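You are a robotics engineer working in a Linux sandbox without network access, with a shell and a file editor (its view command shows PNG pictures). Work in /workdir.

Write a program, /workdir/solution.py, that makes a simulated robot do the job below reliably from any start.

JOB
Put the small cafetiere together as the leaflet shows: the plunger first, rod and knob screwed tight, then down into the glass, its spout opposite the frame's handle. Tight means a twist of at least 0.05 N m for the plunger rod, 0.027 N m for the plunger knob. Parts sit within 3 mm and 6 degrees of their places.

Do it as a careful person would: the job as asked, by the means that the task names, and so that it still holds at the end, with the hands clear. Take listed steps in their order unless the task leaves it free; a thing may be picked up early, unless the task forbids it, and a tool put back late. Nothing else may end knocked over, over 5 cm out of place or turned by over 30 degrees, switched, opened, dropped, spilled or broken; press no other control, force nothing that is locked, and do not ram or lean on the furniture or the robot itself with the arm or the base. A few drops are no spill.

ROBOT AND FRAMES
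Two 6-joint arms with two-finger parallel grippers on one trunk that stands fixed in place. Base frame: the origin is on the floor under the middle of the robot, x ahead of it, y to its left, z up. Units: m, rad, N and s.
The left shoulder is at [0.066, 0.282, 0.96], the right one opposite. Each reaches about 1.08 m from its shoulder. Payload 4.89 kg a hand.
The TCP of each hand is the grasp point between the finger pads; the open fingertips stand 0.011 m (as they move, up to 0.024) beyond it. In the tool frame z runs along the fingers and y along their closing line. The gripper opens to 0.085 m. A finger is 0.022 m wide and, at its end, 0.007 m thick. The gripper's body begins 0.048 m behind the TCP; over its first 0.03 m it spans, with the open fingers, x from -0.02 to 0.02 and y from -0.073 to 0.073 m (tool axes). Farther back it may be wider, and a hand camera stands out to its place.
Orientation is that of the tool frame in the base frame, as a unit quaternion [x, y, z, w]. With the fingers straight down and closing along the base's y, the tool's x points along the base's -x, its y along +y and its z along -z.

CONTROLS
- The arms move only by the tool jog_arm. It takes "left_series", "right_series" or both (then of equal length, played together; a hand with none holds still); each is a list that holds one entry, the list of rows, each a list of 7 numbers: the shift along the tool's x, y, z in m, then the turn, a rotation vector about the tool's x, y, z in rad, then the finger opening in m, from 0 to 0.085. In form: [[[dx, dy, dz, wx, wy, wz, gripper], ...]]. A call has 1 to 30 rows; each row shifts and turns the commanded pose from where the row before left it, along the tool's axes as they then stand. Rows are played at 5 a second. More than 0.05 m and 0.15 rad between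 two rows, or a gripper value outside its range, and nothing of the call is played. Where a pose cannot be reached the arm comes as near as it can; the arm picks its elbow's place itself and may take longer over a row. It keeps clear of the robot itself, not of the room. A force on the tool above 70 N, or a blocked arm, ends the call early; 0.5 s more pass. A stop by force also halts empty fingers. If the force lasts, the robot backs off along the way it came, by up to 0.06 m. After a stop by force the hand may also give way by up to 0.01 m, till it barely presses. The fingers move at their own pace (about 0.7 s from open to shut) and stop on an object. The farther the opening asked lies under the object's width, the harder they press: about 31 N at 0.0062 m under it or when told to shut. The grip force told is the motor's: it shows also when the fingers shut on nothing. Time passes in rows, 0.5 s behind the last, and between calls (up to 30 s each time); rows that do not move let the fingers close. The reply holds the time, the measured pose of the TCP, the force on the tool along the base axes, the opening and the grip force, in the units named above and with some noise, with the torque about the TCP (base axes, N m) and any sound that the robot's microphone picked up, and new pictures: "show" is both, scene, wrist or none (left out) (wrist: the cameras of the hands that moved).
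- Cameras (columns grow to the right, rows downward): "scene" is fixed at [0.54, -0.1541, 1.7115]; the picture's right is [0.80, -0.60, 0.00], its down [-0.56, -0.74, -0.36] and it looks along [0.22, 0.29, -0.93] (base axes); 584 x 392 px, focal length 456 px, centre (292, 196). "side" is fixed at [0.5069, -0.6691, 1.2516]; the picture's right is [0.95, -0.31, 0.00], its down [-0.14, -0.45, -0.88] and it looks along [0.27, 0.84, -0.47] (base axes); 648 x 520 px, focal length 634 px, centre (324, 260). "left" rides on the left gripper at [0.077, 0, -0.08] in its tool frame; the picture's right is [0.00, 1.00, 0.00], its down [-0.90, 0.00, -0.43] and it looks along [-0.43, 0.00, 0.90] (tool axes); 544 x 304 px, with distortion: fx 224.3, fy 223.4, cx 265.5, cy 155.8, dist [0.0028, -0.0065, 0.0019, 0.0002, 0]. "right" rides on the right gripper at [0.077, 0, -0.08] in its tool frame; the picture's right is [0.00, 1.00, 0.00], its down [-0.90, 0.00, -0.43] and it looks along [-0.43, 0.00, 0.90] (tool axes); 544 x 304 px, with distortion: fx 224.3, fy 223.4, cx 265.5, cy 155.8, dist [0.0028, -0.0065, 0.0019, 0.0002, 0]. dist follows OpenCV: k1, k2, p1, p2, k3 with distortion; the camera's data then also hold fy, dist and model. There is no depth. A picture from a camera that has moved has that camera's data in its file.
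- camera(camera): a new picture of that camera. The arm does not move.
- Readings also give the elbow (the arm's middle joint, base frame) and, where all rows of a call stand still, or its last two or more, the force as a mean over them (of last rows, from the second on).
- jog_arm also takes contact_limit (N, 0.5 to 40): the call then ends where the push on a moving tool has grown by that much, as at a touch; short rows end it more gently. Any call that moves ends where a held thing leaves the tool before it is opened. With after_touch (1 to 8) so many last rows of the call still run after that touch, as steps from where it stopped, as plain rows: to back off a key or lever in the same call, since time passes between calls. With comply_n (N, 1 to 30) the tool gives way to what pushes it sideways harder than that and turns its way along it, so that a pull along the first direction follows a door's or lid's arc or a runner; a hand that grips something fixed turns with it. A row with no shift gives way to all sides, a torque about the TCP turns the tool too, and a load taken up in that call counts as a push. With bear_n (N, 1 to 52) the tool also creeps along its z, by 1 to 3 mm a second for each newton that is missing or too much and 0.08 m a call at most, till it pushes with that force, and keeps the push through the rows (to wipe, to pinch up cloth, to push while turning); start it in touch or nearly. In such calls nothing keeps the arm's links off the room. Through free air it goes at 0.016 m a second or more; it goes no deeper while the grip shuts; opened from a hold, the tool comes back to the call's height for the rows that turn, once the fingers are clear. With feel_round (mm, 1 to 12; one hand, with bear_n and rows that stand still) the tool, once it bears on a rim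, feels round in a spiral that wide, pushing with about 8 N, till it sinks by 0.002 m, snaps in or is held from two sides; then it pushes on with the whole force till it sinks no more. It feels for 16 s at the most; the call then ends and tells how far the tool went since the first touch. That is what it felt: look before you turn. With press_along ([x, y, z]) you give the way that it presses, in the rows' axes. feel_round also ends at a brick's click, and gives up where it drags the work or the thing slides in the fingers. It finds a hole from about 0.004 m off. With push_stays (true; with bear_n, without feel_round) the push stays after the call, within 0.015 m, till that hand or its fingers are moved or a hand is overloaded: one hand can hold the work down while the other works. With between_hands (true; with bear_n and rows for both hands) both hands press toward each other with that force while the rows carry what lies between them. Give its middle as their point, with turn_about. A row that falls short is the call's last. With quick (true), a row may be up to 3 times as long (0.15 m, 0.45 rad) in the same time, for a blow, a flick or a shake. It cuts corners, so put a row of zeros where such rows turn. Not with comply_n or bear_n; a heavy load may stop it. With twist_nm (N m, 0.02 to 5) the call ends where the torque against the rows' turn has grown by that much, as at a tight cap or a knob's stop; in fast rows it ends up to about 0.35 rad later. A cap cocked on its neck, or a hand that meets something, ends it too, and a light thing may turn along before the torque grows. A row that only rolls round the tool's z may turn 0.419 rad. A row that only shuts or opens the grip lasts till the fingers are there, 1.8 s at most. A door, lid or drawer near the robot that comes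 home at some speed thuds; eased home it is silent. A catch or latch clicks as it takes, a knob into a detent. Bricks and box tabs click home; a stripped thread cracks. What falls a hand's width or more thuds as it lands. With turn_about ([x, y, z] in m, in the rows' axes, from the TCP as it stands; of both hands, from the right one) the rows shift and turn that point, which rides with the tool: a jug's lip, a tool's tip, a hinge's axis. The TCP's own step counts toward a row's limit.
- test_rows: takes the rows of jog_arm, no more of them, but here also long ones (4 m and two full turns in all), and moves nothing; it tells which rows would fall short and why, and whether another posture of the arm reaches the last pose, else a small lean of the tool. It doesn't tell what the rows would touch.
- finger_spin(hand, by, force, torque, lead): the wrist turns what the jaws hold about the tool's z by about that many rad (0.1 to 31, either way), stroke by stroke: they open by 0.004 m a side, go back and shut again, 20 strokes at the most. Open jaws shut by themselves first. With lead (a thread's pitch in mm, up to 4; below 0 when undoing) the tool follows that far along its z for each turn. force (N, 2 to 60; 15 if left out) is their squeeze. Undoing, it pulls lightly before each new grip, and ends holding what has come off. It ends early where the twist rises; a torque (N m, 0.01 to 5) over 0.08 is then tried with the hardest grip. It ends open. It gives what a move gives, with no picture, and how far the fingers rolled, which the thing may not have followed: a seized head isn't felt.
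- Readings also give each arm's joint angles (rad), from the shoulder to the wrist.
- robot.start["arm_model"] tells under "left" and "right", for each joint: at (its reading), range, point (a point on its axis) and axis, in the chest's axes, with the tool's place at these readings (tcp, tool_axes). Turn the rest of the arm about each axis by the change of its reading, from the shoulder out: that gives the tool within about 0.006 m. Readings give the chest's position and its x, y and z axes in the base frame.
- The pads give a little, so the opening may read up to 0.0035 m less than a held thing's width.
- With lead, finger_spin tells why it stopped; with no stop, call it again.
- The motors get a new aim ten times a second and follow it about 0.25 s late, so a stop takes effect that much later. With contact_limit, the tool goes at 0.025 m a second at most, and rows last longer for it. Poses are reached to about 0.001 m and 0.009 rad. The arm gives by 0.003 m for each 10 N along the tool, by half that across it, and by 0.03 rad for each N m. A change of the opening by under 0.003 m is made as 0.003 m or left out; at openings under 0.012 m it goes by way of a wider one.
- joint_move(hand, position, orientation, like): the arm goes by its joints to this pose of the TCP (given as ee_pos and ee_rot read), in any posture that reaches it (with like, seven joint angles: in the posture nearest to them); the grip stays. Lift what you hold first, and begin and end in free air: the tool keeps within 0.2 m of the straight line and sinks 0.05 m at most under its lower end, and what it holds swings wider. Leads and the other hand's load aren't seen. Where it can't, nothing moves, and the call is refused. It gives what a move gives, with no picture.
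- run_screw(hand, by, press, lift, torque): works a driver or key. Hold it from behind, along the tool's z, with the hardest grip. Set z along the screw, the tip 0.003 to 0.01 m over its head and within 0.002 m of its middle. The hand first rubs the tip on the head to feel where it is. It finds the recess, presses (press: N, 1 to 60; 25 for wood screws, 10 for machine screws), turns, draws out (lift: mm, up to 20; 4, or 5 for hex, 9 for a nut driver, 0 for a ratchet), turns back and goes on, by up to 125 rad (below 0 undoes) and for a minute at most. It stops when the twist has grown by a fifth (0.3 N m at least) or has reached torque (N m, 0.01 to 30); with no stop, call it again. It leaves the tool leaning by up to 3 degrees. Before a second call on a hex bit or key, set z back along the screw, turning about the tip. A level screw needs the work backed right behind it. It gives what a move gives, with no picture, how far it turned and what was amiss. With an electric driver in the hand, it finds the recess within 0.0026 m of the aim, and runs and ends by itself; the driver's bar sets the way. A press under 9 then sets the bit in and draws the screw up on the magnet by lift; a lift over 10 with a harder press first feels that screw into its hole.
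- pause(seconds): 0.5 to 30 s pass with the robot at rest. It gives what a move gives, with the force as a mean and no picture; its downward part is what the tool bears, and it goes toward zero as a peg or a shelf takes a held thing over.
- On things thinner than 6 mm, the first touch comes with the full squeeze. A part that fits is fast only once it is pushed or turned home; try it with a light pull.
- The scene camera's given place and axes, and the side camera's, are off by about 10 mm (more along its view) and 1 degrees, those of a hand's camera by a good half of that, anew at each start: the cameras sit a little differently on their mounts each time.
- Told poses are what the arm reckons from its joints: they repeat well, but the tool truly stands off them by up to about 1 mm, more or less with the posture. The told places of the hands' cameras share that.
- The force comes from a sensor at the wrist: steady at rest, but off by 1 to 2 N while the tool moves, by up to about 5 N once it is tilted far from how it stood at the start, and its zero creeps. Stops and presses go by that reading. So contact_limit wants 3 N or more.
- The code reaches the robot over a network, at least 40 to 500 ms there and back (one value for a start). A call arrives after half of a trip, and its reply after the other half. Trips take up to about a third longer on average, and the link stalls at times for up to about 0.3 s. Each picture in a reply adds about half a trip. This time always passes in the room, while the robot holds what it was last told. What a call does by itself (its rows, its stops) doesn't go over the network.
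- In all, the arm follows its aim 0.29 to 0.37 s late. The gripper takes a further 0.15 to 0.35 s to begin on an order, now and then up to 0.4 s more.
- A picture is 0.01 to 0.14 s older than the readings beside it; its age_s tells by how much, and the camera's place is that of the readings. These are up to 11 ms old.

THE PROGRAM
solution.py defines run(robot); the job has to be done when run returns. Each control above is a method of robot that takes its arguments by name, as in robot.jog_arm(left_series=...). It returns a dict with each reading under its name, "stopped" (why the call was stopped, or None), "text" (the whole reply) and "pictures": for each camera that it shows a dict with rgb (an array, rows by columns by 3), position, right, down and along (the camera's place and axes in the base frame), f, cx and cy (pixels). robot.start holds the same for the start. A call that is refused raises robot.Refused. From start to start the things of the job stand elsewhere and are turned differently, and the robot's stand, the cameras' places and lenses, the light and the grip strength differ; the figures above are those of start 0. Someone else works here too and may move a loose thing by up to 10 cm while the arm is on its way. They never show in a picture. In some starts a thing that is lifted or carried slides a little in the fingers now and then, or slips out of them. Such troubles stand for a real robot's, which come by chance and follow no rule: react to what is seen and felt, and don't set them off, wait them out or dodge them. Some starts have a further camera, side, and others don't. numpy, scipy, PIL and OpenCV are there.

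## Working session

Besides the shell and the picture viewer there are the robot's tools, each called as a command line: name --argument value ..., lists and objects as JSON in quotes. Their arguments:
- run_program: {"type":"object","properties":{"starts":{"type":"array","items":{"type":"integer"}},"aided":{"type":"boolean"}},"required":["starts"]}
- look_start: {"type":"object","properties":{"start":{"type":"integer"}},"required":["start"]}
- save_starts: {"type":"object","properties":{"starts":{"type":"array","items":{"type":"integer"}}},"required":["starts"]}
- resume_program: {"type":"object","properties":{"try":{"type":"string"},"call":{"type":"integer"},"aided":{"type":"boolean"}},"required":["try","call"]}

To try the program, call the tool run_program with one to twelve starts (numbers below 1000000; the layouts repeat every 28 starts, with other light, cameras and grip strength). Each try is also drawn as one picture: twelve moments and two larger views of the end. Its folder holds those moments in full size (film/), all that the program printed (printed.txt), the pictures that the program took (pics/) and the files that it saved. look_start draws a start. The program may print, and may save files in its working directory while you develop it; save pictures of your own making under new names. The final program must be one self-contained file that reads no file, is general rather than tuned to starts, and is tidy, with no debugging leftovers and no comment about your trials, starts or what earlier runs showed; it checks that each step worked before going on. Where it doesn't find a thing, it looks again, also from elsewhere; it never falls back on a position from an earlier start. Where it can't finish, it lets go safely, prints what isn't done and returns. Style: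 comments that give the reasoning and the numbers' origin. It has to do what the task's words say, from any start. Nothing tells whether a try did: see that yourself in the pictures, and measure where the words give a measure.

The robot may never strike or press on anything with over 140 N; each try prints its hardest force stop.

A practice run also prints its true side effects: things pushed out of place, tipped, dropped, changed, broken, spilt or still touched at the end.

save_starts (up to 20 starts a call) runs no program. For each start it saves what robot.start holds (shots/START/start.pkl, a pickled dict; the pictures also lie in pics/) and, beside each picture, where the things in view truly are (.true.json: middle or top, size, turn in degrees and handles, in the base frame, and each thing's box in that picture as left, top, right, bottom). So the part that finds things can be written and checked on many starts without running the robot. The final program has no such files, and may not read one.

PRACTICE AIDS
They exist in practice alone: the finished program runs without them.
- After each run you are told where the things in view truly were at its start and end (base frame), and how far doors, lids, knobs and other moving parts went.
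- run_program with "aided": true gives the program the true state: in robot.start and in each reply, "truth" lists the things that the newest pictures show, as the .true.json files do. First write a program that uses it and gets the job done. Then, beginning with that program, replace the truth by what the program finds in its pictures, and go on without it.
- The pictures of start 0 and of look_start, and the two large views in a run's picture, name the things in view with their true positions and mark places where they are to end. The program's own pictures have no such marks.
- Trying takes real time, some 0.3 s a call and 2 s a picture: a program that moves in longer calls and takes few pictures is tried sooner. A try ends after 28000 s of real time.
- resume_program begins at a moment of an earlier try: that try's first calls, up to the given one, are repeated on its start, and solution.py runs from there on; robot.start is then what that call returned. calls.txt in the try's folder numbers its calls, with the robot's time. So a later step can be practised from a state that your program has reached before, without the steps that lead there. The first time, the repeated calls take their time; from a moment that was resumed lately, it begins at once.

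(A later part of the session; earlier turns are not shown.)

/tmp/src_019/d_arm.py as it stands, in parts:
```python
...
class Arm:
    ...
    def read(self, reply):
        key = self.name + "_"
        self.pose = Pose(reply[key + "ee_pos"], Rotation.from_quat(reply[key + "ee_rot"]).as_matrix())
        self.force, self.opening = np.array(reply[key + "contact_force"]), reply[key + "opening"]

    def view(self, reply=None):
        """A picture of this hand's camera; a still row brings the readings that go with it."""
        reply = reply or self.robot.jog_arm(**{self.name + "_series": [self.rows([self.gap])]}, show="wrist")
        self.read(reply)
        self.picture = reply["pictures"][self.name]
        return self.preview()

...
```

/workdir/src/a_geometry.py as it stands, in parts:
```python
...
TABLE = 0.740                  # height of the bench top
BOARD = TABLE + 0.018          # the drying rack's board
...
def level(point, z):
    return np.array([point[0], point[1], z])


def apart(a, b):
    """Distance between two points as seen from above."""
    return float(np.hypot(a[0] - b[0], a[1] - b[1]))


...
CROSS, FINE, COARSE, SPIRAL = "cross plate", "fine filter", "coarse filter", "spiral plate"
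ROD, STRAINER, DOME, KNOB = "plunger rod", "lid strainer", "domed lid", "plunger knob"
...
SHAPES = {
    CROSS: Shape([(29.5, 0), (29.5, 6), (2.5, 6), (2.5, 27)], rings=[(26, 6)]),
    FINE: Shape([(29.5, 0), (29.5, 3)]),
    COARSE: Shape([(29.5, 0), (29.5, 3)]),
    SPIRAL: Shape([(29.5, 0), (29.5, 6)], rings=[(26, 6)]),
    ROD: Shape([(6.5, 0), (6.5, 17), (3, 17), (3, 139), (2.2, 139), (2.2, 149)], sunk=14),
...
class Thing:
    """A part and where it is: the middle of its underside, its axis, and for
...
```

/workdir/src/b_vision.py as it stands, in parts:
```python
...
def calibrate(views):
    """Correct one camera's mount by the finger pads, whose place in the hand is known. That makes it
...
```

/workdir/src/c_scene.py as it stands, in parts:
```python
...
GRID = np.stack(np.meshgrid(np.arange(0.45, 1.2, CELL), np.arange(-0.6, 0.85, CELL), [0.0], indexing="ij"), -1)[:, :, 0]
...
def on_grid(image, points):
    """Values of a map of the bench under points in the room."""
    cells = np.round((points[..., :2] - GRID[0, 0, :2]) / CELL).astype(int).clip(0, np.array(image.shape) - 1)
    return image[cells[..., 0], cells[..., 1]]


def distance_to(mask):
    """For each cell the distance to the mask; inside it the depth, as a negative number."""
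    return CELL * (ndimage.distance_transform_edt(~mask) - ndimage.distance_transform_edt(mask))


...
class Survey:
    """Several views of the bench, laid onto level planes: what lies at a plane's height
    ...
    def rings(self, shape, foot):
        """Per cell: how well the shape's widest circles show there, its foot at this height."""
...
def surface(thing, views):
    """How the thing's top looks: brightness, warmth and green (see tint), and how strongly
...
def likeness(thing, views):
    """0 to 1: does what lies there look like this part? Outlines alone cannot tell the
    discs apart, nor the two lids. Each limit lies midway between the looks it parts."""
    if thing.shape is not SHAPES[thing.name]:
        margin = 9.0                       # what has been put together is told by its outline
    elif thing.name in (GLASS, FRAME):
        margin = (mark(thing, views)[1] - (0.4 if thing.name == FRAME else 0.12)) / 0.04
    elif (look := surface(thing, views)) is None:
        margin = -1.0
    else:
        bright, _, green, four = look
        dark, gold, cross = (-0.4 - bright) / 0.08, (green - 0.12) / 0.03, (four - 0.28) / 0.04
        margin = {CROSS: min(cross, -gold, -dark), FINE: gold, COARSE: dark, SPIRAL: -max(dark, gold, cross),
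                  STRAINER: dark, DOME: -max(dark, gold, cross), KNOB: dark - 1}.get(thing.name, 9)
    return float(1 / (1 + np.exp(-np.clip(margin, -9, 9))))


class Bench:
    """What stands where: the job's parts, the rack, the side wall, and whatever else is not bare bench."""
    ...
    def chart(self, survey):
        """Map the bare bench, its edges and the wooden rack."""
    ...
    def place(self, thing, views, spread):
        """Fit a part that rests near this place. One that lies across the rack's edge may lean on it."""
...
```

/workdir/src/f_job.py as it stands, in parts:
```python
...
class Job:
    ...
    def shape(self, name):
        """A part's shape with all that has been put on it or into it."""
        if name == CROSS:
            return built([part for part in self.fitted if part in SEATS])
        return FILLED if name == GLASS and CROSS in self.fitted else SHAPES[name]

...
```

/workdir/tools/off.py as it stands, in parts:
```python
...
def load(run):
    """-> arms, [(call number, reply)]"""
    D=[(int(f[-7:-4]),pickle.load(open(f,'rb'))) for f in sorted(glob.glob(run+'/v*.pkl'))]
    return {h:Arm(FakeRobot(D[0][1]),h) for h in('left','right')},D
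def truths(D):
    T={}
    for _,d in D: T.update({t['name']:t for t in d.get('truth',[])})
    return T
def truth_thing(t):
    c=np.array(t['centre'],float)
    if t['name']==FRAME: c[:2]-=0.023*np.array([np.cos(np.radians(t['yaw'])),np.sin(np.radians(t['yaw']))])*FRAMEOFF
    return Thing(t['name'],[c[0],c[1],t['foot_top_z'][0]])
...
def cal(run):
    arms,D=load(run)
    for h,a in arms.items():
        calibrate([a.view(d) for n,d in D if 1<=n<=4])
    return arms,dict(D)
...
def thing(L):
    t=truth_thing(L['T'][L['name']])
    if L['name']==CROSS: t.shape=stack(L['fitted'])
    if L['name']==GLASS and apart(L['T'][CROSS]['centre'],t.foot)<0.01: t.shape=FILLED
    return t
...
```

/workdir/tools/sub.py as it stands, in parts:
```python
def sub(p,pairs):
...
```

```bash
cd /workdir && sed -n 301,600p src/f_job.py
```

```text
        if not move:
            raise Trouble(f"no hand can get at the {name}")
        return move

    def take(self, name, onto, height, swing=0.0):
        """Pick a part up so that it can be brought onto another. Returns the arm and its headings here and there."""
        grip = self.grip(name)
        move = arm, _, here, there = self.plan(name, grip, onto, height, swing)
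        self.unsure = name
        self.lift(move, grip)
        return arm, here, there

    def release(self, arm):
        """Open the fingers where they are; gives the part as it was left."""
        part, wide, arm.hold = arm.hold.part(arm.pose), arm.hold.wide, None
        arm.go(arm.ease(), wide)
        return part

    def put_down(self, arm, pose):
        """Set the held part down where it would stand at this pose, and let it go."""
        drop = arm.hold.slack + 0.008
        arm.go(*self.planner.route(arm, pose.shifted(drop * UP)))
        arm.lower(drop + 0.001, speed=0.002)
        self.release(arm)

    def let_go(self):
        """Put down what a hand still holds, where it was picked up, and open fingers that grip."""
        for arm in self.arms:
            if arm.hold and arm.opening > arm.hold.width - 0.002:
                self.put_down(arm, arm.hold.origin)
            arm.hold = None
            if arm.gap < arm.opening - 0.002:
                arm.go(arm.ease(), min(arm.opening + 0.012, 0.085))

    def offer(self, arm, heading, onto, mouth=0.0):
        """Bring the held part close over another one; its hole begins mouth above its foot.
        Returns where its foot is when the two first meet."""
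        def meeting(base):
            return level(base.foot, base.top - mouth)

        hold, point = arm.hold, meeting(self.visit(arm, onto, lambda t: arm.hold.pose(meeting(t), heading)))
        if arm.lower(arm.height(arm.told) - point[2] - 0.007, speed=0.003, limit=5):
            self.check_hold(arm)
            slid = arm.height(arm.pose) - point[2]             # they met early, so it has slid in the fingers
            self.note('slid', round(slid * 1e3, 1))  #DEV
            if slid > hold.slack + 0.012:
                raise Trouble(f"the {hold.thing.name} met something on its way down")
            hold.foot, hold.slack = hold.foot - slid * hold.axis, max(hold.slack - slid, 0)
            hold.origin = hold.origin.shifted(slid * UP)
            arm.go(arm.told.shifted(0.009 * UP))
        return point

    def peck(self, arm, heading, meeting, depth, spacing=0.001, threaded=False):
        """Feel the held part down by depth past the meeting point, trying round it while it lands on top.
        If it has slid a little in the fingers, a spot that is clearly deeper than another counts as well.
        A threaded part must be stopped at that depth. Returns the meeting point at which it went on."""
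        name, sunk = arm.hold.thing.name, {}
        for offset in [*PECKS, None]:
            if sunk and max(sunk.values()) > min(sunk.values()) + 0.6 * depth or offset is None:
                offset = max(sunk, key=sunk.get)
            aim = meeting + spacing * np.array([*offset, 0])
            clear = 0.007 - min([0, *sunk.values()])           # enough to get a threaded part off its post again
            if sunk:
                arm.go(arm.told.shifted(UP * (aim[2] + clear - arm.height(arm.told))), speed=0.02)
            arm.settle(arm.hold.pose(aim + UP * clear, heading))
            touched = arm.lower(arm.height(arm.pose) - aim[2] + depth + 0.0045 * threaded)
            sunk[offset] = aim[2] - arm.height(arm.pose)
            self.note('peck', np.round(offset, 1), 'sunk', round(sunk[offset] * 1e3, 1), touched)  #DEV
            if arm.opening < arm.hold.width - 0.002:
                self.check_hold(arm)
            if threaded and not touched and sunk[offset] > depth + 0.003:
                raise Trouble(f"the {name} went down beside its thread")
            if sunk[offset] > min(depth - 0.0017, min(sunk.values()) + 0.6 * depth):
                return aim
        raise Trouble(f"the {name} does not go on")

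    def sink(self, arm, floor):
        """Lower the held part, which its post or shell guides, to this height. Returns how far it stays over it."""
        for limit in (5, 9):               # it may rub a little on its way
            if arm.height(arm.pose) > floor + 0.008:
                arm.lower(arm.height(arm.pose) - floor - 0.007, speed=0.005, limit=limit)
        arm.lower(arm.height(arm.pose) - floor + 0.002)
        self.note('sank to', round((arm.height(arm.pose) - floor) * 1e3, 1), 'err', self.err(arm.hold.part(arm.pose)))  #DEV
        return arm.height(arm.pose) - floor

    def draw_back(self, arm, name):
        """Draw the open hand up and see that the part stands as it should. Returns the view."""
        thing = self.things[name]
        over = self.planner.above(arm.told, thing.top + 0.03)
        arm.go(over, self.planner.viewpoint(arm, over, thing), speed=0.03)
        return self.look(arm, name, 0.006)

    def leave_on(self, arm, onto):
        """Let the held part go, and see that it sits in its place."""
        name = self.release(arm).name
        del self.things[name]
        self.things[onto].shape = FILLED if onto == GLASS else built([*self.fitted, name])
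        view = self.draw_back(arm, onto)
        if not self.sits(name, self.things, [view]):
            raise Trouble(f"the {name} is not in its place")
        self.fitted.append(name)
        self.unsure = None

    # ------------------------------------------------------------ the steps

    def place_cross(self):
        """The plunger is built on the cross plate, so that must lie where the hands can work, best
        where a hand will later get at the rod's socket."""
        def socket():
            stack = Thing(CROSS, self.things[CROSS].foot, shape=built([FINE, COARSE, SPIRAL, ROD]))
            return self.planner.transfer(stack, SOCKET, stack, swing=SWING)

        spots = self.planner.free_spots(self.things[CROSS])
        if not self.shift(CROSS, itertools.chain((spot for spot in spots if self.helps(CROSS, spot, socket)), spots)):
            self.plan(CROSS, self.grip(CROSS), CROSS)          # makes room round it, for the next try
            raise Trouble("the cross plate cannot be laid out")

    def slide_on(self, name):
        """Put a disc on the stud, or a lid on the rod."""
        arm, _, heading = self.take(name, CROSS, SEATS[name] + 0.005)
        meeting = self.offer(arm, heading, CROSS, 0.010 if name == DOME else 0)      # the dome is hollow
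        stack = self.things[CROSS]
        seat = stack.foot[2] + SEATS[name]
        if GRIPS[name] is DISC:
            # The fingertips stand 4 mm under a disc, so it is let go 5 mm over its seat.
            self.peck(arm, heading, meeting, meeting[2] - seat - 0.005)
        else:
            meeting = self.peck(arm, heading, meeting, 0.006)
            self.peck(arm, heading, meeting - 0.012 * UP, 0.008, spacing=0.0005)     # the shoulder under the thread
            # Where the rod would meet the palm, the lid is let go with 55 mm of it through the hub.
            self.sink(arm, seat + 0.003 if arm.hold.axis[0] < -0.5 else stack.top - 0.053 - SHAPES[name].height)
        self.leave_on(arm, CROSS)

    def start_thread(self, name):
        """Set the rod on the stud or the knob on the rod, and give it a first turn so that it stands."""
        arm, _, heading = self.take(name, CROSS, SEATS[name] + 0.005, swing=1.0)
        meeting = self.offer(arm, heading, CROSS)
        zero = arm.force[2]
        self.peck(arm, heading, meeting, 0.0042, threaded=True)        # the thread begins 4.2 mm inside either part
        arm.press(6, zero)
        arm.swing(arm.hold.part(arm.told).foot, 1.0, 0.1)
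        self.turned[name] = 1.0
        self.leave_on(arm, CROSS)

    def run_down(self, name):
        """Spin the rod or the knob down its thread, stroke by stroke. A light push keeps the plate from turning
        along; once the part has seated, the plate slips on the bench, so turns to spare do no harm.
        Returns the arm, which still grips, and the force sensor's zero."""
        grip = GRIPS[name]
        upright = Grip(1000 * (SEATS[name] + grip.low) + 5, 1000 * grip.width, 1000 * grip.wide, (0,))
        arm, hold, heading, _ = self.plan(CROSS, upright, CROSS, swing=2 * ROLL - 3 * HEADINGS[1])
        zero = self.grasp(arm, hold, heading, upright)
        goal = max(THREAD, self.turned[name] + 9)
        while self.turned[name] < goal:
            pushed, stroke = arm.told.shifted(-0.004 * UP), ROLL - arm.posture(arm.told)[2]
            if stopped := arm.play(arm.rolls(pushed, -stroke)):
                raise Trouble(f"the hand was stopped ({stopped})")
            self.turned[name] += stroke
            self.note('stroke', round(self.turned[name], 1), 'z', arm.pose.tcp[2], 'F', round(arm.force[2] - zero, 1), self.robot.truth.get(name, {}).get('centre'), self.robot.truth.get(name, {}).get('yaw'), self.robot.truth.get(CROSS, {}).get('yaw'))  #DEV
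            back = 2 * ROLL if self.turned[name] < goal else ROLL
            arm.play([arm.ease(), grip.width + 0.008, *arm.rolls(arm.ease(), back)[1:], 0.0])
            if abs(arm.opening - hold.width) > 0.003:
                raise Trouble(f"the {name} is no longer between the fingers")
        return arm, zero

    def screw(self, name):
        """Run the rod or the knob down, then turn slowly until the wrist feels the twist, and a little on. The push
        holds the plate by about 0.008 N m for each N; beyond that it slips, so no thread can be stripped."""
        arm, zero = self.run_down(name)
        pivot, grip = arm.told.tcp, GRIPS[name]
        if name == ROD:
            arm.go(grip.wide)
            self.draw_back(arm, CROSS)
            grip = SOCKET
            arm, hold, heading, _ = self.plan(CROSS, grip, CROSS, swing=SWING)
            zero = self.grasp(arm, hold, heading, grip)
            pivot = hold.part(arm.told).foot
        force = 10.5 if self.turned[name] < THREAD + 8 else 12.5       # harder on a second try
        arm.press(force, zero)
        if not arm.swing(pivot, SWING - 0.3, 0.05, twist_nm=TIGHT):
            raise Trouble(f"the {name} turns without getting tight")
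        arm.press(force, zero)                 # a stop takes the push off
        arm.swing(pivot, 0.3, 0.06)
        self.note('tight', name, force, self.robot.truth.get(name, {}).get('yaw'), self.robot.truth.get(ROD, {}).get('yaw'), self.robot.truth.get(CROSS, {}).get('yaw'))  #DEV
        arm.go(arm.ease(), grip.wide)
        self.draw_back(arm, CROSS)

    def plunge(self):
        """Carry the plunger by its knob and lower it to the glass's floor; the lids stay behind on the rim."""
        arm, _, heading = self.take(CROSS, GLASS, GLASS_FLOOR)
        self.peck(arm, heading, self.offer(arm, heading, GLASS), 0.012, spacing=0.0015)
        if self.sink(arm, self.things[GLASS].foot[2] + GLASS_FLOOR) > arm.hold.slack:
            raise Trouble("the plunger sticks in the glass")
        self.leave_on(arm, GLASS)

    def frame_glass(self):
        """Set the glass into the frame. Where the arm cannot turn it far enough
        in one go, it takes a new grip there and turns it on."""
        if not self.framed:
            views = [self.face(FRAME, angle) for angle in (-2.1, 0, 2.1)]
            self.measure(FRAME, views, 0.02)
            self.things[FRAME] = with_handle(self.things[FRAME], views)
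        for _ in range(6):
            miss = self.spout_miss()
            self.note('glass miss', round(np.degrees(miss), 1), self.framed)  #DEV
            if self.framed and abs(miss) < np.radians(2.5):    # 6 are allowed, and two bearings are in it
                return
            arm, here, there = self.take(GLASS, FRAME, FRAME_FLOOR)
            there += np.clip(wrap(here + miss - there), -HEADINGS[1], HEADINGS[1])
            if self.framed:
                arm.go(arm.hold.pose(arm.hold.part(arm.told).foot, there), pivot=arm.hold.foot)
            else:
                self.peck(arm, there, self.offer(arm, there, FRAME), 0.012, spacing=0.0012)
            if not 0 < self.sink(arm, TABLE + FRAME_FLOOR / 2) < arm.hold.slack:
                raise Trouble("the glass does not come to stand on the frame's floor")
            glass = self.release(arm)
            self.things[GLASS] = Thing(GLASS, level(glass.foot, TABLE + FRAME_FLOOR), UP, glass.bearing + there - here, FILLED)
            self.fitted, self.unsure = self.fitted + [GLASS] * (not self.framed), None
        raise Trouble("the spout does not come opposite the handle")

    def steps(self):
        """Each step: its text, its action, and a test of whether it has been done after all."""
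        def put(name, action):
            return f"put the {name} on", lambda: action(name), lambda: name in self.fitted

        def screw(name):
            return f"screw the {name} tight", lambda: self.screw(name), lambda: False

        return [("lay the cross plate out", self.place_cross, lambda: False),
                put(FINE, self.slide_on), put(COARSE, self.slide_on), put(SPIRAL, self.slide_on),
                put(ROD, self.start_thread), screw(ROD), put(STRAINER, self.slide_on), put(DOME, self.slide_on),
                put(KNOB, self.start_thread), screw(KNOB),
                ("lower the plunger into the glass", self.plunge, lambda: CROSS in self.fitted),
                ("set the glass into the frame, spout opposite the handle", self.frame_glass, lambda: False)]

    def work(self):
        """Go through the steps. After any trouble put down, look at everything afresh and try
        that step again, up to five times. Returns the steps that are not done."""
        steps, failures = self.steps(), 0
        while steps and failures < 5:
            text, action, done = steps[0]
            try:
                if failures or not self.things:
                    self.let_go()
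                    self.survey()
                elif self.extra(text): self.survey()  #DEV
                self.note('STEP', text)  #DEV
                if not done():
                    action()
                steps, failures, self.fresh, self.planner.tried = steps[1:], 0, False, []
            except (Trouble, self.robot.Refused) as trouble:
                print(f"Could not {text}: {trouble}.")
                self.note('TROUBLE', trouble)  #DEV
                failures += 1
        if not steps and self.extra('end'): self.survey()  #DEV
        return [text for text, _, _ in steps]


def run(robot):
    job = Job(robot)
    left = job.work()
    try:
        job.let_go()
        for arm in job.arms if job.things else ():
            job.park(arm)
    except (Trouble, robot.Refused) as trouble:
        print(f"Could not draw the hands back: {trouble}.")
    print("Not done: " + "; ".join(left) + "." if left else "The cafetiere is together.")
```

```bash
cd /workdir && cat dev/t5.py tools/off.py dev/x8.py; cat dev/log.py; ls dev tools runs
```

```text
exec(open('/workdir/tools/off.py').read())
from multiprocessing import Pool
def one(r):
    arms,D=load(r); D=D[:5]; T=truths(D); V=[]
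    for h,a in arms.items():
        W=[a.view(d) for _,d in D]; calibrate(W); V+=W
    t0=time.time(); S=Survey(V); B=Bench(); B.chart(S); out=[]; found={}
    for n in (FINE,COARSE,FRAME,KNOB,STRAINER,CROSS,SPIRAL,ROD,DOME,GLASS):
        tr=truth_thing(T[n]); c=B.find(n,SHAPES[n],S,found.values())
        if c is None: out.append(f'{n[:6]} NONE'); continue
        if n==GLASS: c.bearing=mark(c,V)[0]
        if n==FRAME: c=with_handle(c,V)
        found[n]=c; e=apart(c.foot,tr.foot)*1e3; lean=np.degrees(np.arccos(min(1,c.axis[2]))); m=c.support*likeness(c,V)
        if e>3 or lean>.1 or m<.3 and n not in (GLASS,FRAME): out.append(f'{n} e{e:.0f} lean{lean:.0f}/{T[n]["tilt"]} m{m:.2f} s{c.support:.2f} {np.array(surface(c,V)) if m<.8*c.support else 0}')
        if n in(GLASS,FRAME) and m<.28: out.append(f'{n[10:]} m{m:.2f} clear{mark(c,V)[1]:.2f} db{np.degrees(wrap(c.bearing-np.radians(T[n]["yaw"]+180*(n==GLASS)))):.1f}')
    B.things=found; B.mark_strange(); pickle.dump(B,open('/tmp/bench_'+r.split('start')[1]+'.pkl','wb'))
    if out: print(r[8:],round(time.time()-t0,1),'|'.join(out),flush=True)
if __name__=='__main__': Pool(2).map(one,sys.argv[1:] or sorted(glob.glob('runs/01[5689]_start*')))
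"""offline helpers: load the sources and saved replies"""
import glob,pickle,sys,time
import numpy as np
from PIL import Image
for f in sorted(glob.glob('/workdir/src/[a-y]_*.py')): exec(compile(open(f).read(),f,'exec'))
np.set_printoptions(precision=2,suppress=True,linewidth=200)
class FakeRobot:
    def __init__(s,d): s.start=d
def load(run):
    """-> arms, [(call number, reply)]"""
    D=[(int(f[-7:-4]),pickle.load(open(f,'rb'))) for f in sorted(glob.glob(run+'/v*.pkl'))]
    return {h:Arm(FakeRobot(D[0][1]),h) for h in('left','right')},D
def truths(D):
    T={}
    for _,d in D: T.update({t['name']:t for t in d.get('truth',[])})
    return T
def truth_thing(t):
    c=np.array(t['centre'],float)
    if t['name']==FRAME: c[:2]-=0.023*np.array([np.cos(np.radians(t['yaw'])),np.sin(np.radians(t['yaw']))])*FRAMEOFF
    return Thing(t['name'],[c[0],c[1],t['foot_top_z'][0]])
FRAMEOFF=1
def crop(v,t,half=0.05,size=260,draw=True):
    c=v.project(t.world([0,0,t.shape.profile[:,1].mean()])); d=(t.foot-v.eye)@v.axes[:,2]; r=max(half,t.shape.height*.5)/d*224*1.15
    s=size/(2*r); M=np.array([[s,0,size/2-s*c[0]],[0,s,size/2-s*c[1]]])
    g=(255*(v.rgb/255)**.75)*(0.6+0.4*v.free[...,None])
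    im=cv2.warpAffine(g,M,(size,size),flags=cv2.INTER_CUBIC).clip(0,255).astype(np.uint8)
    if draw:
        for p in v.outline(t)[1]:
            q=(M[:,:2]@p+M[:,2]); cv2.circle(im,(int(q[0]*8),int(q[1]*8)),6,(255,0,255),-1,cv2.LINE_AA,3)
    return im
def sheet(ims,cols,out='/workdir/view/a.png'):
    ims=list(ims); ims+= [ims[0]*0]*(-len(ims)%cols)
    Image.fromarray(np.vstack([np.hstack(ims[i:i+cols]) for i in range(0,len(ims),cols)])).save(out)
def cal(run):
    arms,D=load(run)
    for h,a in arms.items():
        calibrate([a.view(d) for n,d in D if 1<=n<=4])
    return arms,dict(D)
def vw(arms,d):
    h=[k for k in d['pictures']][0]; return arms[h].view(d)
def tt(d,name,shape=None):
    t=[t for t in d['truth'] if t['name']==name][0]; T=truth_thing(t)
    if shape: T.shape=shape
    return T
import re
ORDER=[FINE,COARSE,SPIRAL,ROD,STRAINER,DOME,KNOB]
def looks(run,names=None):
    """(name, fitted list, view, reply) of each look of a run"""
    arms,D=cal(run); out=[]
    for l in open(run+'/log.txt'):
        m=re.match(r'\[(\d+) .*?\] look (.*) moved',l)
        if m and int(m[1]) in D and (not names or m[2] in names):
            d=D[int(m[1])]; T={t['name']:t for t in truths([(n,x) for n,x in D.items() if n<=int(m[1])]).values()}
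            c=np.array(T[CROSS]['centre'])
            fitted=[n for n in ORDER if apart(T[n]['centre'],c)<0.006 and T[n]['foot_top_z'][0]-T[CROSS]['foot_top_z'][0]<SEATS[n]+0.008]
            out.append(dict(n=int(m[1]),name=m[2],fitted=fitted,view=vw(arms,d),T=T,run=run))
    return out
def stack(fitted): return functools.reduce(lambda s,p:s.carrying(SHAPES[p],SEATS[p]),fitted,SHAPES[CROSS])
def thing(L):
    t=truth_thing(L['T'][L['name']])
    if L['name']==CROSS: t.shape=stack(L['fitted'])
    if L['name']==GLASS and apart(L['T'][CROSS]['centre'],t.foot)<0.01: t.shape=FILLED
    return t
R18=[f'runs/018_start{s}' for s in (28,29,32,33,37,41,42,45,46,48,49,52)]
def some(names,runs=R18): return [L for r in runs for L in looks(r,names)]
def zoom(v,point,half,size=300,things=(),pts=None):
    c=v.project(np.array(point)); d=(point-v.eye)@v.axes[:,2]; r=half/d*224; s=size/(2*r)
    M=np.array([[s,0,size/2-s*c[0]],[0,s,size/2-s*c[1]]])
    im=cv2.warpAffine((255*(v.rgb/255)**.75)*(0.6+0.4*v.free[...,None]),M,(size,size),flags=cv2.INTER_CUBIC).clip(0,255).astype(np.uint8)
    P=[v.outline(t)[1] for t in things]+([v.project(pts)] if pts is not None else [])
    for p in (np.vstack(P) if P else []):
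        q=(p-c)*s+size/2; cv2.circle(im,(int(q[0]*8),int(q[1]*8)),8,(255,0,255),-1,cv2.LINE_AA,3)
    return im
def rebuild(run,upto,fitted=()):
    """Job with the bench of the run's first survey and the true places at call upto"""
    arms,D=cal(run); job=Job.__new__(Job); job.arms=list(arms.values()); job.fitted=list(fitted); pass
    sv=Survey([arms[h].view(D[n]) for h in arms for n in (1,2,3,4)]); job.bench=b=Bench(); b.chart(sv); job.planner=Planner(job.arms,b)
    for k in (4,upto):
        T=truths([(n,d) for n,d in D.items() if n<=k]); b.things={}
        for n in SHAPES:
            if n in fitted and k>4: continue
            t=truth_thing(T[n]); t.shape=job.shape(n) if k>4 else SHAPES[n]
            if n in (GLASS,FRAME): t.bearing=np.radians(T[n]['yaw']+180*(n==GLASS))
            b.things[n]=t
        if k==4: b.mark_strange()
    return job,sv
def plan_map(job,sv,size=2):
    b=job.bench; im=np.zeros(GRID.shape[:2]+(3,),np.uint8)+90; im[b.bare]=(200,200,200); im[b.rack<0]=(200,160,90); im[b.strange<0]=(200,60,60)
    im=cv2.resize(im,None,fx=size,fy=size,interpolation=cv2.INTER_NEAREST)
    px=lambda x,y:(int((y-GRID[0,0,1])/CELL*size),int((x-GRID[0,0,0])/CELL*size))
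    for n,t in b.things.items():
        for x,y,r,top in t.columns(): cv2.circle(im,px(x,y),int(r/CELL*size),(0,0,200),1)
    for a in job.arms:
        for r in (0.87,0.97): cv2.circle(im,px(*a.base[:2]),int(r/CELL*size),(0,150,0),1)
    im=im[::-1,::-1].copy()
    for n,t in b.things.items():
        p=px(*t.foot[:2]); cv2.putText(im,n.split()[-1][:5] if n not in(CROSS,FINE,COARSE,SPIRAL) else n[:5],(im.shape[1]-p[0]-15,im.shape[0]-p[1]),0,0.4,(0,0,0),1)
    return im
R19=[f'runs/019_start{s}' for s in (58,59,63,64,66,67,68,71,72,75,78,79)]
exec(open('/workdir/tools/off.py').read())
from multiprocessing import Pool
N=(CROSS,FINE,COARSE,SPIRAL,STRAINER,DOME,KNOB)
def one(r):
    arms,D=cal(r); V=[arms[h].view(D[n]) for h in arms for n in (1,2,3,4)]; T=truths([(n,D[n]) for n in range(5)]); o={}
    S=Survey(V); B=Bench(); B.chart(S)
    for n in N:
        t=truth_thing(T[n]); f=B.place(Thing(n,level(t.foot,float(B.rest(n,t.foot)))),V,.006); o[n]=(f.support,*(surface(f,V) or [np.nan]*4))
        if r.endswith('33') and n==DOME: print(f.foot,f.axis,t.foot,np.array(o[n]))
    return o
if __name__=='__main__':
    O=Pool(2).map(one,sorted(glob.glob('runs/01[5689]_start*')),1)
    for n in N:
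        A=np.sort(np.array([o[n] for o in O]),axis=0); print(f'{n:14s}',*[f'{k} {A[:2,i]}..{A[-2:,i]}' for i,k in enumerate(('s','b','w','g','4'))])

# ---- development only: log every call, keep every reply with pictures
import pickle, time, sys, traceback
class Spy:
    def __init__(s, robot):
        s.r = robot; s.start = robot.start; s.Refused = robot.Refused; s.n = 0; s.f = open('log.txt', 'w'); s.t = 0; s.T0 = time.time(); s.truth = {}
        s.keep(robot.start)
    def keep(s, r):
        s.t = r.get('time', s.t)
        for t in r.get('truth') or []: s.truth[t['name']] = t
        if r.get('pictures'):
            d = dict(r); d['pictures'] = {k: v for k, v in r['pictures'].items() if k in ('left', 'right')}
            pickle.dump(d, open(f'v{s.n:03d}.pkl', 'wb'))
    def note(s, *a):
        print(f'[{s.n} t{s.t:.0f} w{time.time()-s.T0:.0f}]', *a, file=s.f, flush=True)
    def __getattr__(s, name):
        def call(**k):
            s.n += 1
            r = getattr(s.r, name)(**k); s.keep(r)
            hs = [h for h in ('left', 'right') if h + '_series' in k]
            opts = {a: b for a, b in k.items() if 'series' not in a}
            s.note('   ', name, opts, *[f"{h[0]} n{len(k.get(h+'_series',[[]])[0])} p{r[h+'_ee_pos']} F{r[h+'_contact_force']} Tz{r[h+'_wrist_torque'][2]} op{r[h+'_opening']} q7 {r[h+'_joint angles'][6]}" for h in hs], (r.get('stopped') or '')[:260], {a: b for a, b in r.items() if 'sound' in a} or '')
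            return r
        return call
def _err(self, t):
    T = self.robot.truth.get(t.name)
    if not T: return None
    c = np.array(T['centre'][:2], float)
    if t.name == FRAME: c -= 0.023 * np.array([np.cos(np.radians(T['yaw'])), np.sin(np.radians(T['yaw']))])
    return (np.r_[t.foot[:2] - c, t.foot[2] - T['foot_top_z'][0]] * 1e3).round(1)
Job.err = _err
def _note(self, *a):
    self.robot.note(*a)
    if a[0] == 'TROUBLE':
        self.troubles = getattr(self, 'troubles', 0) + 1
        if self.troubles > 7: raise KeyError('too many troubles')
Job.note = _note
def _extra(self, text):
    if not hasattr(self, 'rng'): self.rng = np.random.default_rng(int(self.robot.start['pictures']['left']['rgb'].sum()))
    return EXTRA and (text == 'end' or text.startswith('set the glass') or self.rng.random() < 0.2)
EXTRA = False
Job.extra = _extra
def _inhand(self, arm):
    v = View(arm.picture, arm); t = arm.hold.part(arm.pose); x, y, z = v.tool.T; touch = v.tcp + z * (fingertip(v.opening) - 0.005); o = np.zeros(3)
    fr = np.array([np.r_[0.003 * x, o], np.r_[0.003 * z, o], np.r_[0.0003 * y, o], 0.08 * np.r_[np.cross(y, t.foot - touch), y], 0.01 * np.r_[np.cross(x, t.foot - touch), x]])
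    g = fit(t, [v], fr)
    self.note('   inhand', t.name, round(g.support, 2), ((g.foot - t.foot) * 1e3).round(1), round(np.cross(t.axis, g.axis) @ y, 3), 'err', self.err(t), 'tilt', self.robot.truth.get(t.name, {}).get('tilt'), 'op', arm.opening)
Job.inhand = _inhand
def _held(self, arm):
    arm.view(); self.note('held err', self.err(arm.hold.part(arm.pose))); self.inhand(arm)
Job.held = _held
def _bearings(self):
    T = self.robot.truth
    self.note('   bearings', *[f"{n[10:]} {np.degrees(self.things[n].bearing) % 360:.1f} true {(T.get(n, {}).get('yaw', np.nan) + 180 * (n == GLASS)) % 360} {self.err(self.things[n])}" for n in (GLASS, FRAME)])
Job.bearings = _bearings
_read = Arm.read
def _rd(self, reply):
    _read(self, reply)
    if hasattr(self, 'told') and not reply.get('stopped'):
        a = rotvec(self.told.tool.T @ self.pose.tool); d = self.pose.tcp - self.told.tcp
        if np.linalg.norm(a) > 0.012 or np.hypot(*d[:2]) > 0.003: self.robot.note('      drift', (d * 1e3).round(1), a.round(3))
Arm.read = _rd
_run = run
def run(robot):
    spy = Spy(robot)
    try: _run(spy)
    except Exception:
        spy.note(traceback.format_exc()); print('CRASH', traceback.format_exc().splitlines()[-1])
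dev:
base0.py
base1.py
e1.py
e2.py
e3.py
e4.py
e5.py
e6.py
e7.py
e8.py
e9.py
log.py
mock.py
s1.py
t1.py
t2.py
t3.py
t4.py
t5.py
t5b.py
t6.py
t7.py
u1.py
u2.py
u3.py
u4.py
u5.py
u6.py
u7.py
u8.py
w1.py
w10.py
w2.py
w3.py
w4.py
w5.py
w6.py
w7.py
w7b.py
w8.py
w9.py
x1.py
x2.py
x3.py
x4.py
x5.py
x5b.py
x6.py
x7.py
x7b.py
x8.py

runs:
003_start20
004_start0
005_start0
006_start7
007_start7
008_start7
009_start13
009_start20
009_start24
009_start5
010_start7
011_start7
012_start7
013_start7
015_start0
016_start1
016_start13
016_start17
016_start18
016_start20
016_start21
016_start24
016_start27
016_start5
016_start6
016_start9
017_start0
017_start20
017_start24
017_start6
018_start28
018_start29
018_start32
018_start33
018_start37
018_start41
018_start42
018_start45
018_start46
018_start48
018_start49
018_start52
019_start58
019_start59
019_start63
019_start64
019_start66
019_start67
019_start68
019_start71
019_start72
019_start75
019_start78
019_start79

tools:
build.py
cam.py
lg.sh
mont.py
moved.py
off.py
pecks.py
slips.py
sub.py
up.py
```

```bash
cd /workdir && cat > dev/y1.py <<'E'
exec(open('/workdir/tools/off.py').read())
r='runs/018_start33'
arms,D=load(r); D=D[:5]; T=truths(D); V=[]
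for h,a in arms.items():
    W=[a.view(d) for _,d in D]; calibrate(W); V+=W
for label,VV in (('all5',V),('4',V[1:5]+V[6:])):
    S=Survey(VV); B=Bench(); B.chart(S)
    name=DOME; shape=SHAPES[name]; tr=truth_thing(T[name]); print(label,tr.foot,T[name]['tilt'],'edge',on_grid(B.rack,tr.foot))
    rest = B.rest(name, GRID)
    score = sum((rest == z) * S.rings(shape, z) for z in np.unique(rest))
    beside = (B.rack > 0) & (B.rack < shape.radius)
    score = np.maximum(score, 1.5 * beside * S.rings(shape, (TABLE + BOARD) / 2))
    score *= (B.rack < 0) | ((distance_to(B.bare) < 0.05) & (GRID[..., 0] > B.front))
    peaks = np.argwhere((score == ndimage.maximum_filter(score, 13)) & (score > 0.02))
    for cell in sorted(map(tuple, peaks), key=lambda cell: -score[cell])[:25]:
        if apart(GRID[cell],tr.foot)<0.03:
            print(' peak',(GRID[cell]-tr.foot)[:2]*1e3,score[cell])
            for sp in (0.006,0.01):
                t=B.place(Thing(name, level(GRID[cell], rest[cell]), shape=shape), VV, sp)
                print('  ',sp,(t.foot-tr.foot)*1e3,t.axis,t.support,likeness(t,VV),np.array(surface(t,VV)))
E
OMP_NUM_THREADS=1 python dev/y1.py
```

```text
all5 [ 0.86 -0.17  0.74] 15 edge 0.03288236609491477
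 peak [-2.5 -1.5] 0.4349943548440933
   0.006 [-1.69  0.67 10.13] [ 0.26 -0.09  0.96] 0.42348889484448765 0.2993640223412712 [ 0.11  0.15 -0.    0.31]
   0.01 [-1.69  0.67 10.13] [ 0.26 -0.09  0.96] 0.42348889484448765 0.2993640223412712 [ 0.11  0.15 -0.    0.31]
4 [ 0.86 -0.17  0.74] 15 edge 0.03335416016031584
 peak [-2.5 -1.5] 0.48724450170993805
   0.006 [-1.65  0.64 10.1 ] [ 0.25 -0.09  0.96] 0.43387465946904985 0.916869988216105 [ 0.11  0.15 -0.    0.18]
   0.01 [-1.65  0.64 10.1 ] [ 0.25 -0.09  0.96] 0.43387465946904985 0.916869988216105 [ 0.11  0.15 -0.    0.18]
```

```bash
cd /workdir && cat > dev/y2.py <<'E'
exec(open('/workdir/tools/off.py').read())
from multiprocessing import Pool
N=(CROSS,FINE,COARSE,SPIRAL,STRAINER,DOME,KNOB)
def one(r):
    arms,D=cal(r); V=[arms[h].view(D[n]) for h in arms for n in (1,2,3,4)]; T=truths([(n,D[n]) for n in range(5)]); o={}
    S=Survey(V); B=Bench(); B.chart(S)
    for n in N:
        t=truth_thing(T[n]); f=B.place(Thing(n,level(t.foot,float(B.rest(n,t.foot)))),V,.006); o[n]=(f.support,*(surface(f,V) or [np.nan]*4))
        # other shapes on this part
        for m in N:
            if m!=n and SHAPES[m].radius>.02 and SHAPES[n].radius>.02:
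                g=B.place(Thing(m,level(t.foot,float(B.rest(m,t.foot)))),V,.006); o[n,m]=(g.support,*(surface(g,V) or [np.nan]*4))
    return o
if __name__=='__main__':
    R=sorted(glob.glob('runs/01[5689]_start*'))
    O=Pool(2).map(one,R,1); pickle.dump((R,O),open('/tmp/y2.pkl','wb'))
E
time OMP_NUM_THREADS=1 python dev/y2.py && cat > dev/y2b.py <<'E'
exec(open('/workdir/tools/off.py').read())
R,O=pickle.load(open('/tmp/y2.pkl','rb'))
N=(CROSS,FINE,COARSE,SPIRAL,STRAINER,DOME,KNOB)
for n in N:
    A=np.array([o[n] for o in O]); c=np.sort(A[:,1]+A[:,2]); print(f'{n:14s} b+w',c[:3],c[-3:],'sup',np.sort(A[:,0])[:3])
for m in N[:-1]:
    print('as',m,*[f'{n[:6]} {max(o[n,m][0] for o in O):.2f}' for n in N[:-1] if n!=m])
d=np.array([o[SPIRAL][1]-o[COARSE][1] for o in O]); print('spiral-coarse bright',np.sort(d)[:5])
E
python dev/y2b.py
```

```text
cross plate    b+w [-0.2  -0.18 -0.18] [0.   0.03 0.03] sup [0.34 0.37 0.38]
fine filter    b+w [0.82 0.84 0.86] [1.17 1.17 1.18] sup [0.5  0.51 0.52]
coarse filter  b+w [-0.61 -0.6  -0.59] [-0.43 -0.34 -0.31] sup [0.44 0.46 0.49]
spiral plate   b+w [-0.01  0.    0.03] [0.18 0.19 0.23] sup [0.39 0.4  0.4 ]
lid strainer   b+w [-0.86 -0.85 -0.85] [-0.48 -0.45 -0.39] sup [0.31 0.33 0.36]
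domed lid      b+w [0.07 0.1  0.11] [0.44 0.46 0.48] sup [0.34 0.37 0.42]
plunger knob   b+w [-0.95 -0.91 -0.88] [-0.65 -0.65 -0.57] sup [0.44 0.45 0.5 ]
as cross plate fine f 0.35 coarse 0.36 spiral 0.31 lid st 0.22 domed  0.20
as fine filter cross  0.62 coarse 0.78 spiral 0.55 lid st 0.37 domed  0.32
as coarse filter cross  0.62 fine f 0.74 spiral 0.55 lid st 0.37 domed  0.32
as spiral plate cross  0.64 fine f 0.43 coarse 0.43 lid st 0.23 domed  0.23
as lid strainer cross  0.28 fine f 0.25 coarse 0.28 spiral 0.26 domed  0.28
as domed lid cross  0.26 fine f 0.24 coarse 0.28 spiral 0.26 lid st 0.40
spiral-coarse bright [0.04 0.15 0.23 0.26 0.27]
real	1m46.104s
user	3m22.264s
sys	0m3.048s
```

```bash
cd /workdir && cat >> dev/y2b.py <<'E'
for n in N:
    A=np.array([o[n] for o in O]); print(f'{n:14s} four',np.sort(A[:,4])[:3],np.sort(A[:,4])[-4:],'green',np.sort(A[:,3])[[0,-1]])
sg=lambda m:1/(1+np.exp(-np.clip(m,-9,9)))
def lk(name,l):
    s,b,w,g,f=l
    light=(b+w+0.18)/0.06; gold=(g-.12)/.03; cross=(f-.28)/.04
    return s*sg({CROSS:min(cross,-gold),FINE:gold,COARSE:-light-1*(cross>0),SPIRAL:min(light,-gold,-cross),STRAINER:-light,DOME:min(light,-gold)}[name])
for m in N[:-1]:
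    own=np.array([lk(m,o[m]) for o in O]); oth=np.array([[lk(m,o[n,m]) for n in N[:-1] if n!=m] for o in O])
    print(m,'own',np.sort(own)[:3],'others max',np.nanmax(oth,axis=0),'gap',np.sort(own-np.nanmax(oth,axis=1))[:3])
E
python dev/y2b.py | tail -13
```

```text
cross plate    four [0.34 0.43 0.47] [0.8  0.8  0.82 0.84] green [-0.01  0.01]
fine filter    four [0.02 0.04 0.05] [0.24 0.25 0.3  0.35] green [0.25 0.29]
coarse filter  four [0.05 0.05 0.05] [0.29 0.29 0.33 0.38] green [-0.01 -0.  ]
spiral plate   four [0.02 0.02 0.02] [0.1  0.1  0.1  0.11] green [0.   0.01]
lid strainer   four [0.04 0.05 0.05] [0.21 0.23 0.25 0.32] green [-0.02  0.  ]
domed lid      four [0.01 0.02 0.02] [0.2  0.21 0.21 0.21] green [-0.02  0.  ]
plunger knob   four [0.01 0.01 0.01] [0.09 0.11 0.18 0.22] green [-0.02 -0.  ]
cross plate own [0.33 0.37 0.37] others max [0.   0.28 0.01 0.1  0.06] gap [0.13 0.23 0.28]
fine filter own [0.49 0.5  0.52] others max [0.01 0.01 0.01 0.   0.01] gap [0.48 0.5  0.51]
coarse filter own [0.44 0.46 0.49] others max [0.15 0.   0.02 0.37 0.01] gap [0.18 0.23 0.24]
spiral plate own [0.38 0.38 0.39] others max [0.09 0.01 0.03 0.   0.2 ] gap [0.2  0.23 0.25]
lid strainer own [0.31 0.32 0.36] others max [0.14 0.   0.28 0.01 0.01] gap [0.12 0.12 0.12]
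domed lid own [0.34 0.36 0.42] others max [0.26 0.   0.03 0.25 0.01] gap [0.09 0.17 0.21]
```

```bash
cd /workdir && cat > /tmp/p.py <<'E'
exec(open('/workdir/tools/sub.py').read())
sub('src/c_scene.py',[(('        bright, _, green, four = look','    return float(1 / (1 + np.exp'),
'''        bright, warm, green, four = look
        # Steel in a shadow is as dark as the black parts, but warmer, so the two are added.
        light, gold, cross = (bright + warm + 0.18) / 0.06, (green - 0.12) / 0.03, (four - 0.28) / 0.04
        margin = {CROSS: min(cross, -gold), FINE: gold, COARSE: -light - (cross > 0), SPIRAL: min(light, -gold, -cross),
                  STRAINER: -light, DOME: min(light, -gold), KNOB: -light - 3.5}.get(thing.name, 9)
''')])
E
cat tools/sub.py; python /tmp/p.py; sed -n '/^def likeness/,/^class Bench/p' src/c_scene.py
```

```text
def sub(p,pairs):
    s=open(p).read()
    for a,b in pairs:
        if isinstance(a,tuple):
            i=s.index(a[0]); j=s.index(a[1],i) if a[1] else len(s); s=s[:i]+b+s[j:]
        else:
            assert s.count(a)==1,(p,a,s.count(a)); s=s.replace(a,b)
    open(p,'w').write(s)
def likeness(thing, views):
    """0 to 1: does what lies there look like this part? Outlines alone cannot tell the
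    discs apart, nor the two lids. Each limit lies midway between the looks it parts."""
    if thing.shape is not SHAPES[thing.name]:
        margin = 9.0                       # what has been put together is told by its outline
    elif thing.name in (GLASS, FRAME):
        margin = (mark(thing, views)[1] - (0.4 if thing.name == FRAME else 0.12)) / 0.04
    elif (look := surface(thing, views)) is None:
        margin = -1.0
    else:
        bright, warm, green, four = look
        # Steel in a shadow is as dark as the black parts, but warmer, so the two are added.
        light, gold, cross = (bright + warm + 0.18) / 0.06, (green - 0.12) / 0.03, (four - 0.28) / 0.04
        margin = {CROSS: min(cross, -gold), FINE: gold, COARSE: -light - (cross > 0), SPIRAL: min(light, -gold, -cross),
                  STRAINER: -light, DOME: min(light, -gold), KNOB: -light - 3.5}.get(thing.name, 9)
    return float(1 / (1 + np.exp(-np.clip(margin, -9, 9))))


class Bench:
```

```bash
cd /workdir && (time OMP_NUM_THREADS=1 python dev/t5.py) 2>&1 | tail -20; OMP_NUM_THREADS=1 python dev/mock.py 0 1 13 24 2>&1 | tail -12
```

```text
_start20 15.7 domed lid e4 lean21/21 m0.48 s0.49 0
_start21 15.9 lid strainer e2 lean5/6 m0.42 s0.42 0
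_start5 16.4 domed lid e2 lean14/15 m0.44 s0.45 0
_start33 16.2 domed lid e2 lean16/15 m0.42 s0.42 0
_start37 13.4 glass m0.28 clear0.71 db-0.2
_start48 16.0 domed lid e1 lean17/21 m0.39 s0.39 0
_start63 13.4 glass m0.28 clear0.84 db0.5
_start49 17.5 lid strainer e2 lean7/6 m0.38 s0.38 0
_start72 12.1 plunger rod e1 lean0/0 m0.28 s0.28 0|glass m0.27 clear0.62 db0.4

real	5m2.738s
user	9m0.182s
sys	0m5.304s
0 t653 n301 p66 cpu9 SHIFT(cross plate 0.08) cropl:l-0 finfi:r-0 coafi:r-0 spipl:l-0 pluro:r0.18 lidst:r0.55 domli:r0.55 plukn:l-0.3 cropl:l-0.3 <nospout> cafgl:l0.95
1 t682 n314 p70 cpu11 SHIFT(cross plate 0.24) cropl:r-0.75 finfi:r-0 coafi:r-0 spipl:r-0 pluro:r0.18 lidst:r0.55 domli:r0.55 plukn:r-0.75 cropl:l-0.3 cafgl:l0.95 cafgl:l0.95
13 t685 n316 p70 cpu10 SHIFT(cross plate 0.18) cropl:l-0.55 finfi:r-0 coafi:r-0 spipl:l-0 pluro:r0.35 lidst:l0.55 domli:l0.55 plukn:l-0 cropl:l-0 cafgl:l0.95 cafgl:l0.95 <nospout>
24 t659 n300 p66 cpu10 SHIFT(cross plate 0.16) cropl:l-0 finfi:r0.2 coafi:r0.2 spipl:r0.2 pluro:r0.55 lidst:l0.55 domli:l0.55 plukn:l-0 cropl:l-0.75 <glass 0.4 0.02> <nospout> cafgl:r0.95
```

```bash
cd /workdir && cat dev/u8.py | head -50; cat dev/mock.py; cat tools/build.py
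```

```text
import pickle,glob,os,warnings; warnings.simplefilter('error')
import numpy as np
os.makedirs('/tmp/u8',exist_ok=True); os.chdir('/tmp/u8')
exec(open('/workdir/solution.py').read()); warnings.simplefilter('ignore',ResourceWarning)
D={int(f[-7:-4]):pickle.load(open(f,'rb')) for f in glob.glob('/workdir/runs/017_start6/v*.pkl')}
class R:
    start=D[0]; Refused=KeyError; q=[]
    def jog_arm(s,**k): return D[s.q.pop(0)]
r=R(); spy=Spy(r); j=Job(spy); r.q=[1,2,3,4]; j.survey(); L,Rr=j.arms
r.q=[7]; v=j.look(Rr,FINE,0.02); j.look_round(v,FINE)
Rr.hold=DISC.hold(j.things[FINE],0); Rr.hold.width=0.058; r.q=[17]; v=j.look(Rr,CROSS,0.02); j.look_round(v,CROSS); Rr.hold=None
r.q=[26]; v=j.look(Rr,CROSS,0.006); j.sits(FINE,j.things,[v])
keep=dict(j.things)
r.q=[263]; j.look(L,GLASS,0.02); j.fitted=[FINE,COARSE,SPIRAL,ROD,STRAINER,DOME,KNOB,CROSS]; j.things[GLASS].shape=FILLED; r.q=[272,276,286]; v=j.look(L,GLASS,0.02); j.sits(CROSS,j.things,[v]); j.look(L,GLASS,0.02); j.look(L,FRAME,0.02)
j.fitted.append(GLASS); j.things[GLASS].foot=np.array([.805,.459,.748]); r.q=[295]; v=j.look(L,GLASS,.02); j.orient(FRAME,[v]); j.sits(GLASS,j.things,[v])
j.park=lambda a:None; Arm.go=lambda *a,**k:None; r.q=[295]*3; j.circle(GLASS)
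j.fitted=[]; j.things[GLASS].shape=SHAPES[GLASS]
j.unsure=FINE;  r.q=[1,2,3,4]; j.survey(); print(j.extra('x'))
exec(open('/workdir/tools/off.py').read())
import traceback,os
class Refused(Exception): pass
class Mock:
    Refused=Refused
    def __init__(s,d):
        s.start=d; s.r=dict(d); s.t=0; s.n=0; s.width={}; s.strokes=0; s.truth={}; s.bad=0; s.pics=0
        s.P={h:Pose(d[h+'_ee_pos'],Rotation.from_quat(d[h+'_ee_rot']).as_matrix()) for h in('left','right')}
    def jog_arm(s,show=None,contact_limit=None,twist_nm=None,turn_about=None,**k):
        stop=None; s.n+=1; s.pics+=bool(show)
        for key,(rows,) in k.items():
            h=key[:-7]; P=s.P[h]; assert 0<len(rows)<=30,len(rows)
            if twist_nm:
                s.strokes+=1
                if turn_about is not None or s.strokes%7==0: rows=rows[:len(rows)//2]; stop='twist'
            for w in rows:
                w=np.array(w); assert np.linalg.norm(w[:3])<=.05 and (np.linalg.norm(w[3:6])<=.15 or not w[:5].any() and abs(w[5])<=.419) and 0<=w[6]<=.085,w
                a=np.array(turn_about if turn_about is not None else (0,0,0.)); R=P.tool@turn(w[3:6]); P=Pose(P.world(a+w[:3])-R@a,R)
                if not s.arms[h].reaches(P): s.bad+=1; s.where=(h,P.tcp,s.step[:12],round(np.linalg.norm(s.arms[h].posture(P)[3][4]-s.arms[h].base),3),[f.name for f in traceback.extract_stack()][-6:-2])
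                s.r[h+'_opening']=max(w[6],s.width.get(h,0))
                if w[6]>s.width.get(h,0)+.0085 and s.shut: s.width[h]=0
                s.shut=w[6]<s.width.get(h,0)
            s.P[h]=P; s.r[h+'_ee_pos']=P.tcp; s.r[h+'_ee_rot']=Rotation.from_matrix(P.tool).as_quat(); s.r[h+'_contact_force']=[0,0,0]
        s.t+=.2*len(rows)+.8; return dict(s.r,stopped=stop)
def shove(j,rng,out):
    b=j.bench
    for _ in range(200):
        n=rng.choice([n for n in b.things if n not in (FINE,COARSE,SPIRAL,ROD)]); t=b.things[n]; a=rng.uniform(0,7)
        g=t.moved(level(t.foot,TABLE)+rng.uniform(.04,.1)*np.array([np.cos(a),np.sin(a),0]),UP)
        if all((b.clearance(np.array([[x,y,TABLE+.001]]),[n])>r+.004).all() and x-r>b.front for x,y,r,_ in g.columns()) and min(apart(g.foot,a.base) for a in j.arms)<.93:
            b.things[n]=g; out.append(f'@{n[-5:]}{g.foot[:2]}'); return
def one(s):
    seed,s=divmod(s,100); rng=np.random.default_rng(seed*100+s); when=rng.choice(12,3) if seed else []; count=[0]
    d=pickle.load(open(f'shots/{s}/start.pkl' if s<28 else sorted(glob.glob(f'runs/*_start{s}/v000.pkl'))[-1],'rb')); rb=Mock(d); rb.shut=False; out=[]; rb.step=''
    class J(Job):
        def note(j,*a):
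            if a[0]=='STEP':
                rb.step=a[1]
                for _ in range(list(when).count(count[0])): shove(j,rng,out)
                count[0]+=1
            if a[0]=='take': out.append(f'{a[1].split()[0][:3]}{a[1].split()[1][:2]}:{a[2][0]}{a[4]:g}')
            if a[0]=='shift': out.append(f'SHIFT({a[1]} {apart(a[2],j.things[a[1]].foot):.2f})')
            if a[0]=='TROUBLE': out.append(f'!!{rb.step}: {a[1]}'); os.environ.get('TB') and traceback.print_exc(); raise KeyError
            if a[0]=='low': out.append(a[1])
        def err(j,t): return 0
        def extra(j,t): return False
        def inhand(j,a): pass
        def sits(j,*a): return True
        def held(j,a): pass
        def bearings(j): pass
        def look_round(j,*a): pass
        def survey(j):
            j.tour(0); j.bench=pickle.load(open(f'/tmp/bench_{s}.pkl','rb')); j.planner=Planner(j.arms,j.bench)
        def measure(j,name,views,spread):
            sh=max(v.outline(j.things[name])[3] for v in views)
            if sh<.45: j.note('low',f'<{name[-5:]} {sh:.1f} {spread}>')
            if spread==0.02 and name in (GLASS,FRAME) and len(views)==2: j.note('low','<2 views>')
        def peck(j,arm,heading,meeting,depth,spacing=0.001,threaded=False): return Job.peck(j,arm,heading,meeting,depth,spacing)
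        def grasp(j,arm,hold,heading,grip):
            rb.width[arm.name]=grip.width; rb.shut=False; return Job.grasp(j,arm,hold,heading,grip)
    globals().update(with_handle=lambda f,v:f,handle_bearing=lambda *a:None,spout_bearing=lambda g,v:g.bearing if in_front(v,g,g.bearing) else out.append('<nospout>'))
    job=J(rb); rb.arms={a.name:a for a in job.arms}; t0=time.time()
    Arm.press=lambda *a:None; J.sink=lambda j,a,f:Job.sink(j,a,f)+.004
    try: job.work()
    except KeyError: pass
    except Exception: out.append(traceback.format_exc()[-700:])
    if seed: out=[o for o in out if ':l' not in o[:8] and ':r' not in o[:8] and o[0]!='<']
    if seed and not any(o[0]!='@' and 'SHIFT(cross' not in o for o in out) and not rb.bad: return
    print(seed*100+s,f't{rb.t:.0f} n{rb.n} p{rb.pics} cpu{time.time()-t0:.0f}',*( [f'UNREACH{rb.bad}',rb.where] if rb.bad else []),*out,flush=True)
if __name__=='__main__':
    from multiprocessing import Pool
    Pool(2).map(one,[int(a) for a in sys.argv[1:]] or sorted(int(f[11:-4]) for f in glob.glob('/tmp/bench_*.pkl')),1)
import glob,sys
mode=sys.argv[1] if len(sys.argv)>1 else 'dev'
s=''.join(open(f).read() for f in sorted(glob.glob('/workdir/src/[a-y]_*.py')))
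if mode=='final': s=''.join(l for l in s.splitlines(True) if not l.rstrip().endswith('#DEV'))
else: s+=open('/workdir/dev/log.py').read()+''.join(open(f).read() for f in sys.argv[2:])
open('/workdir/solution.py','w').write(s); compile(s,'solution.py','exec'); print(mode,s.count('\n'),'lines')
```

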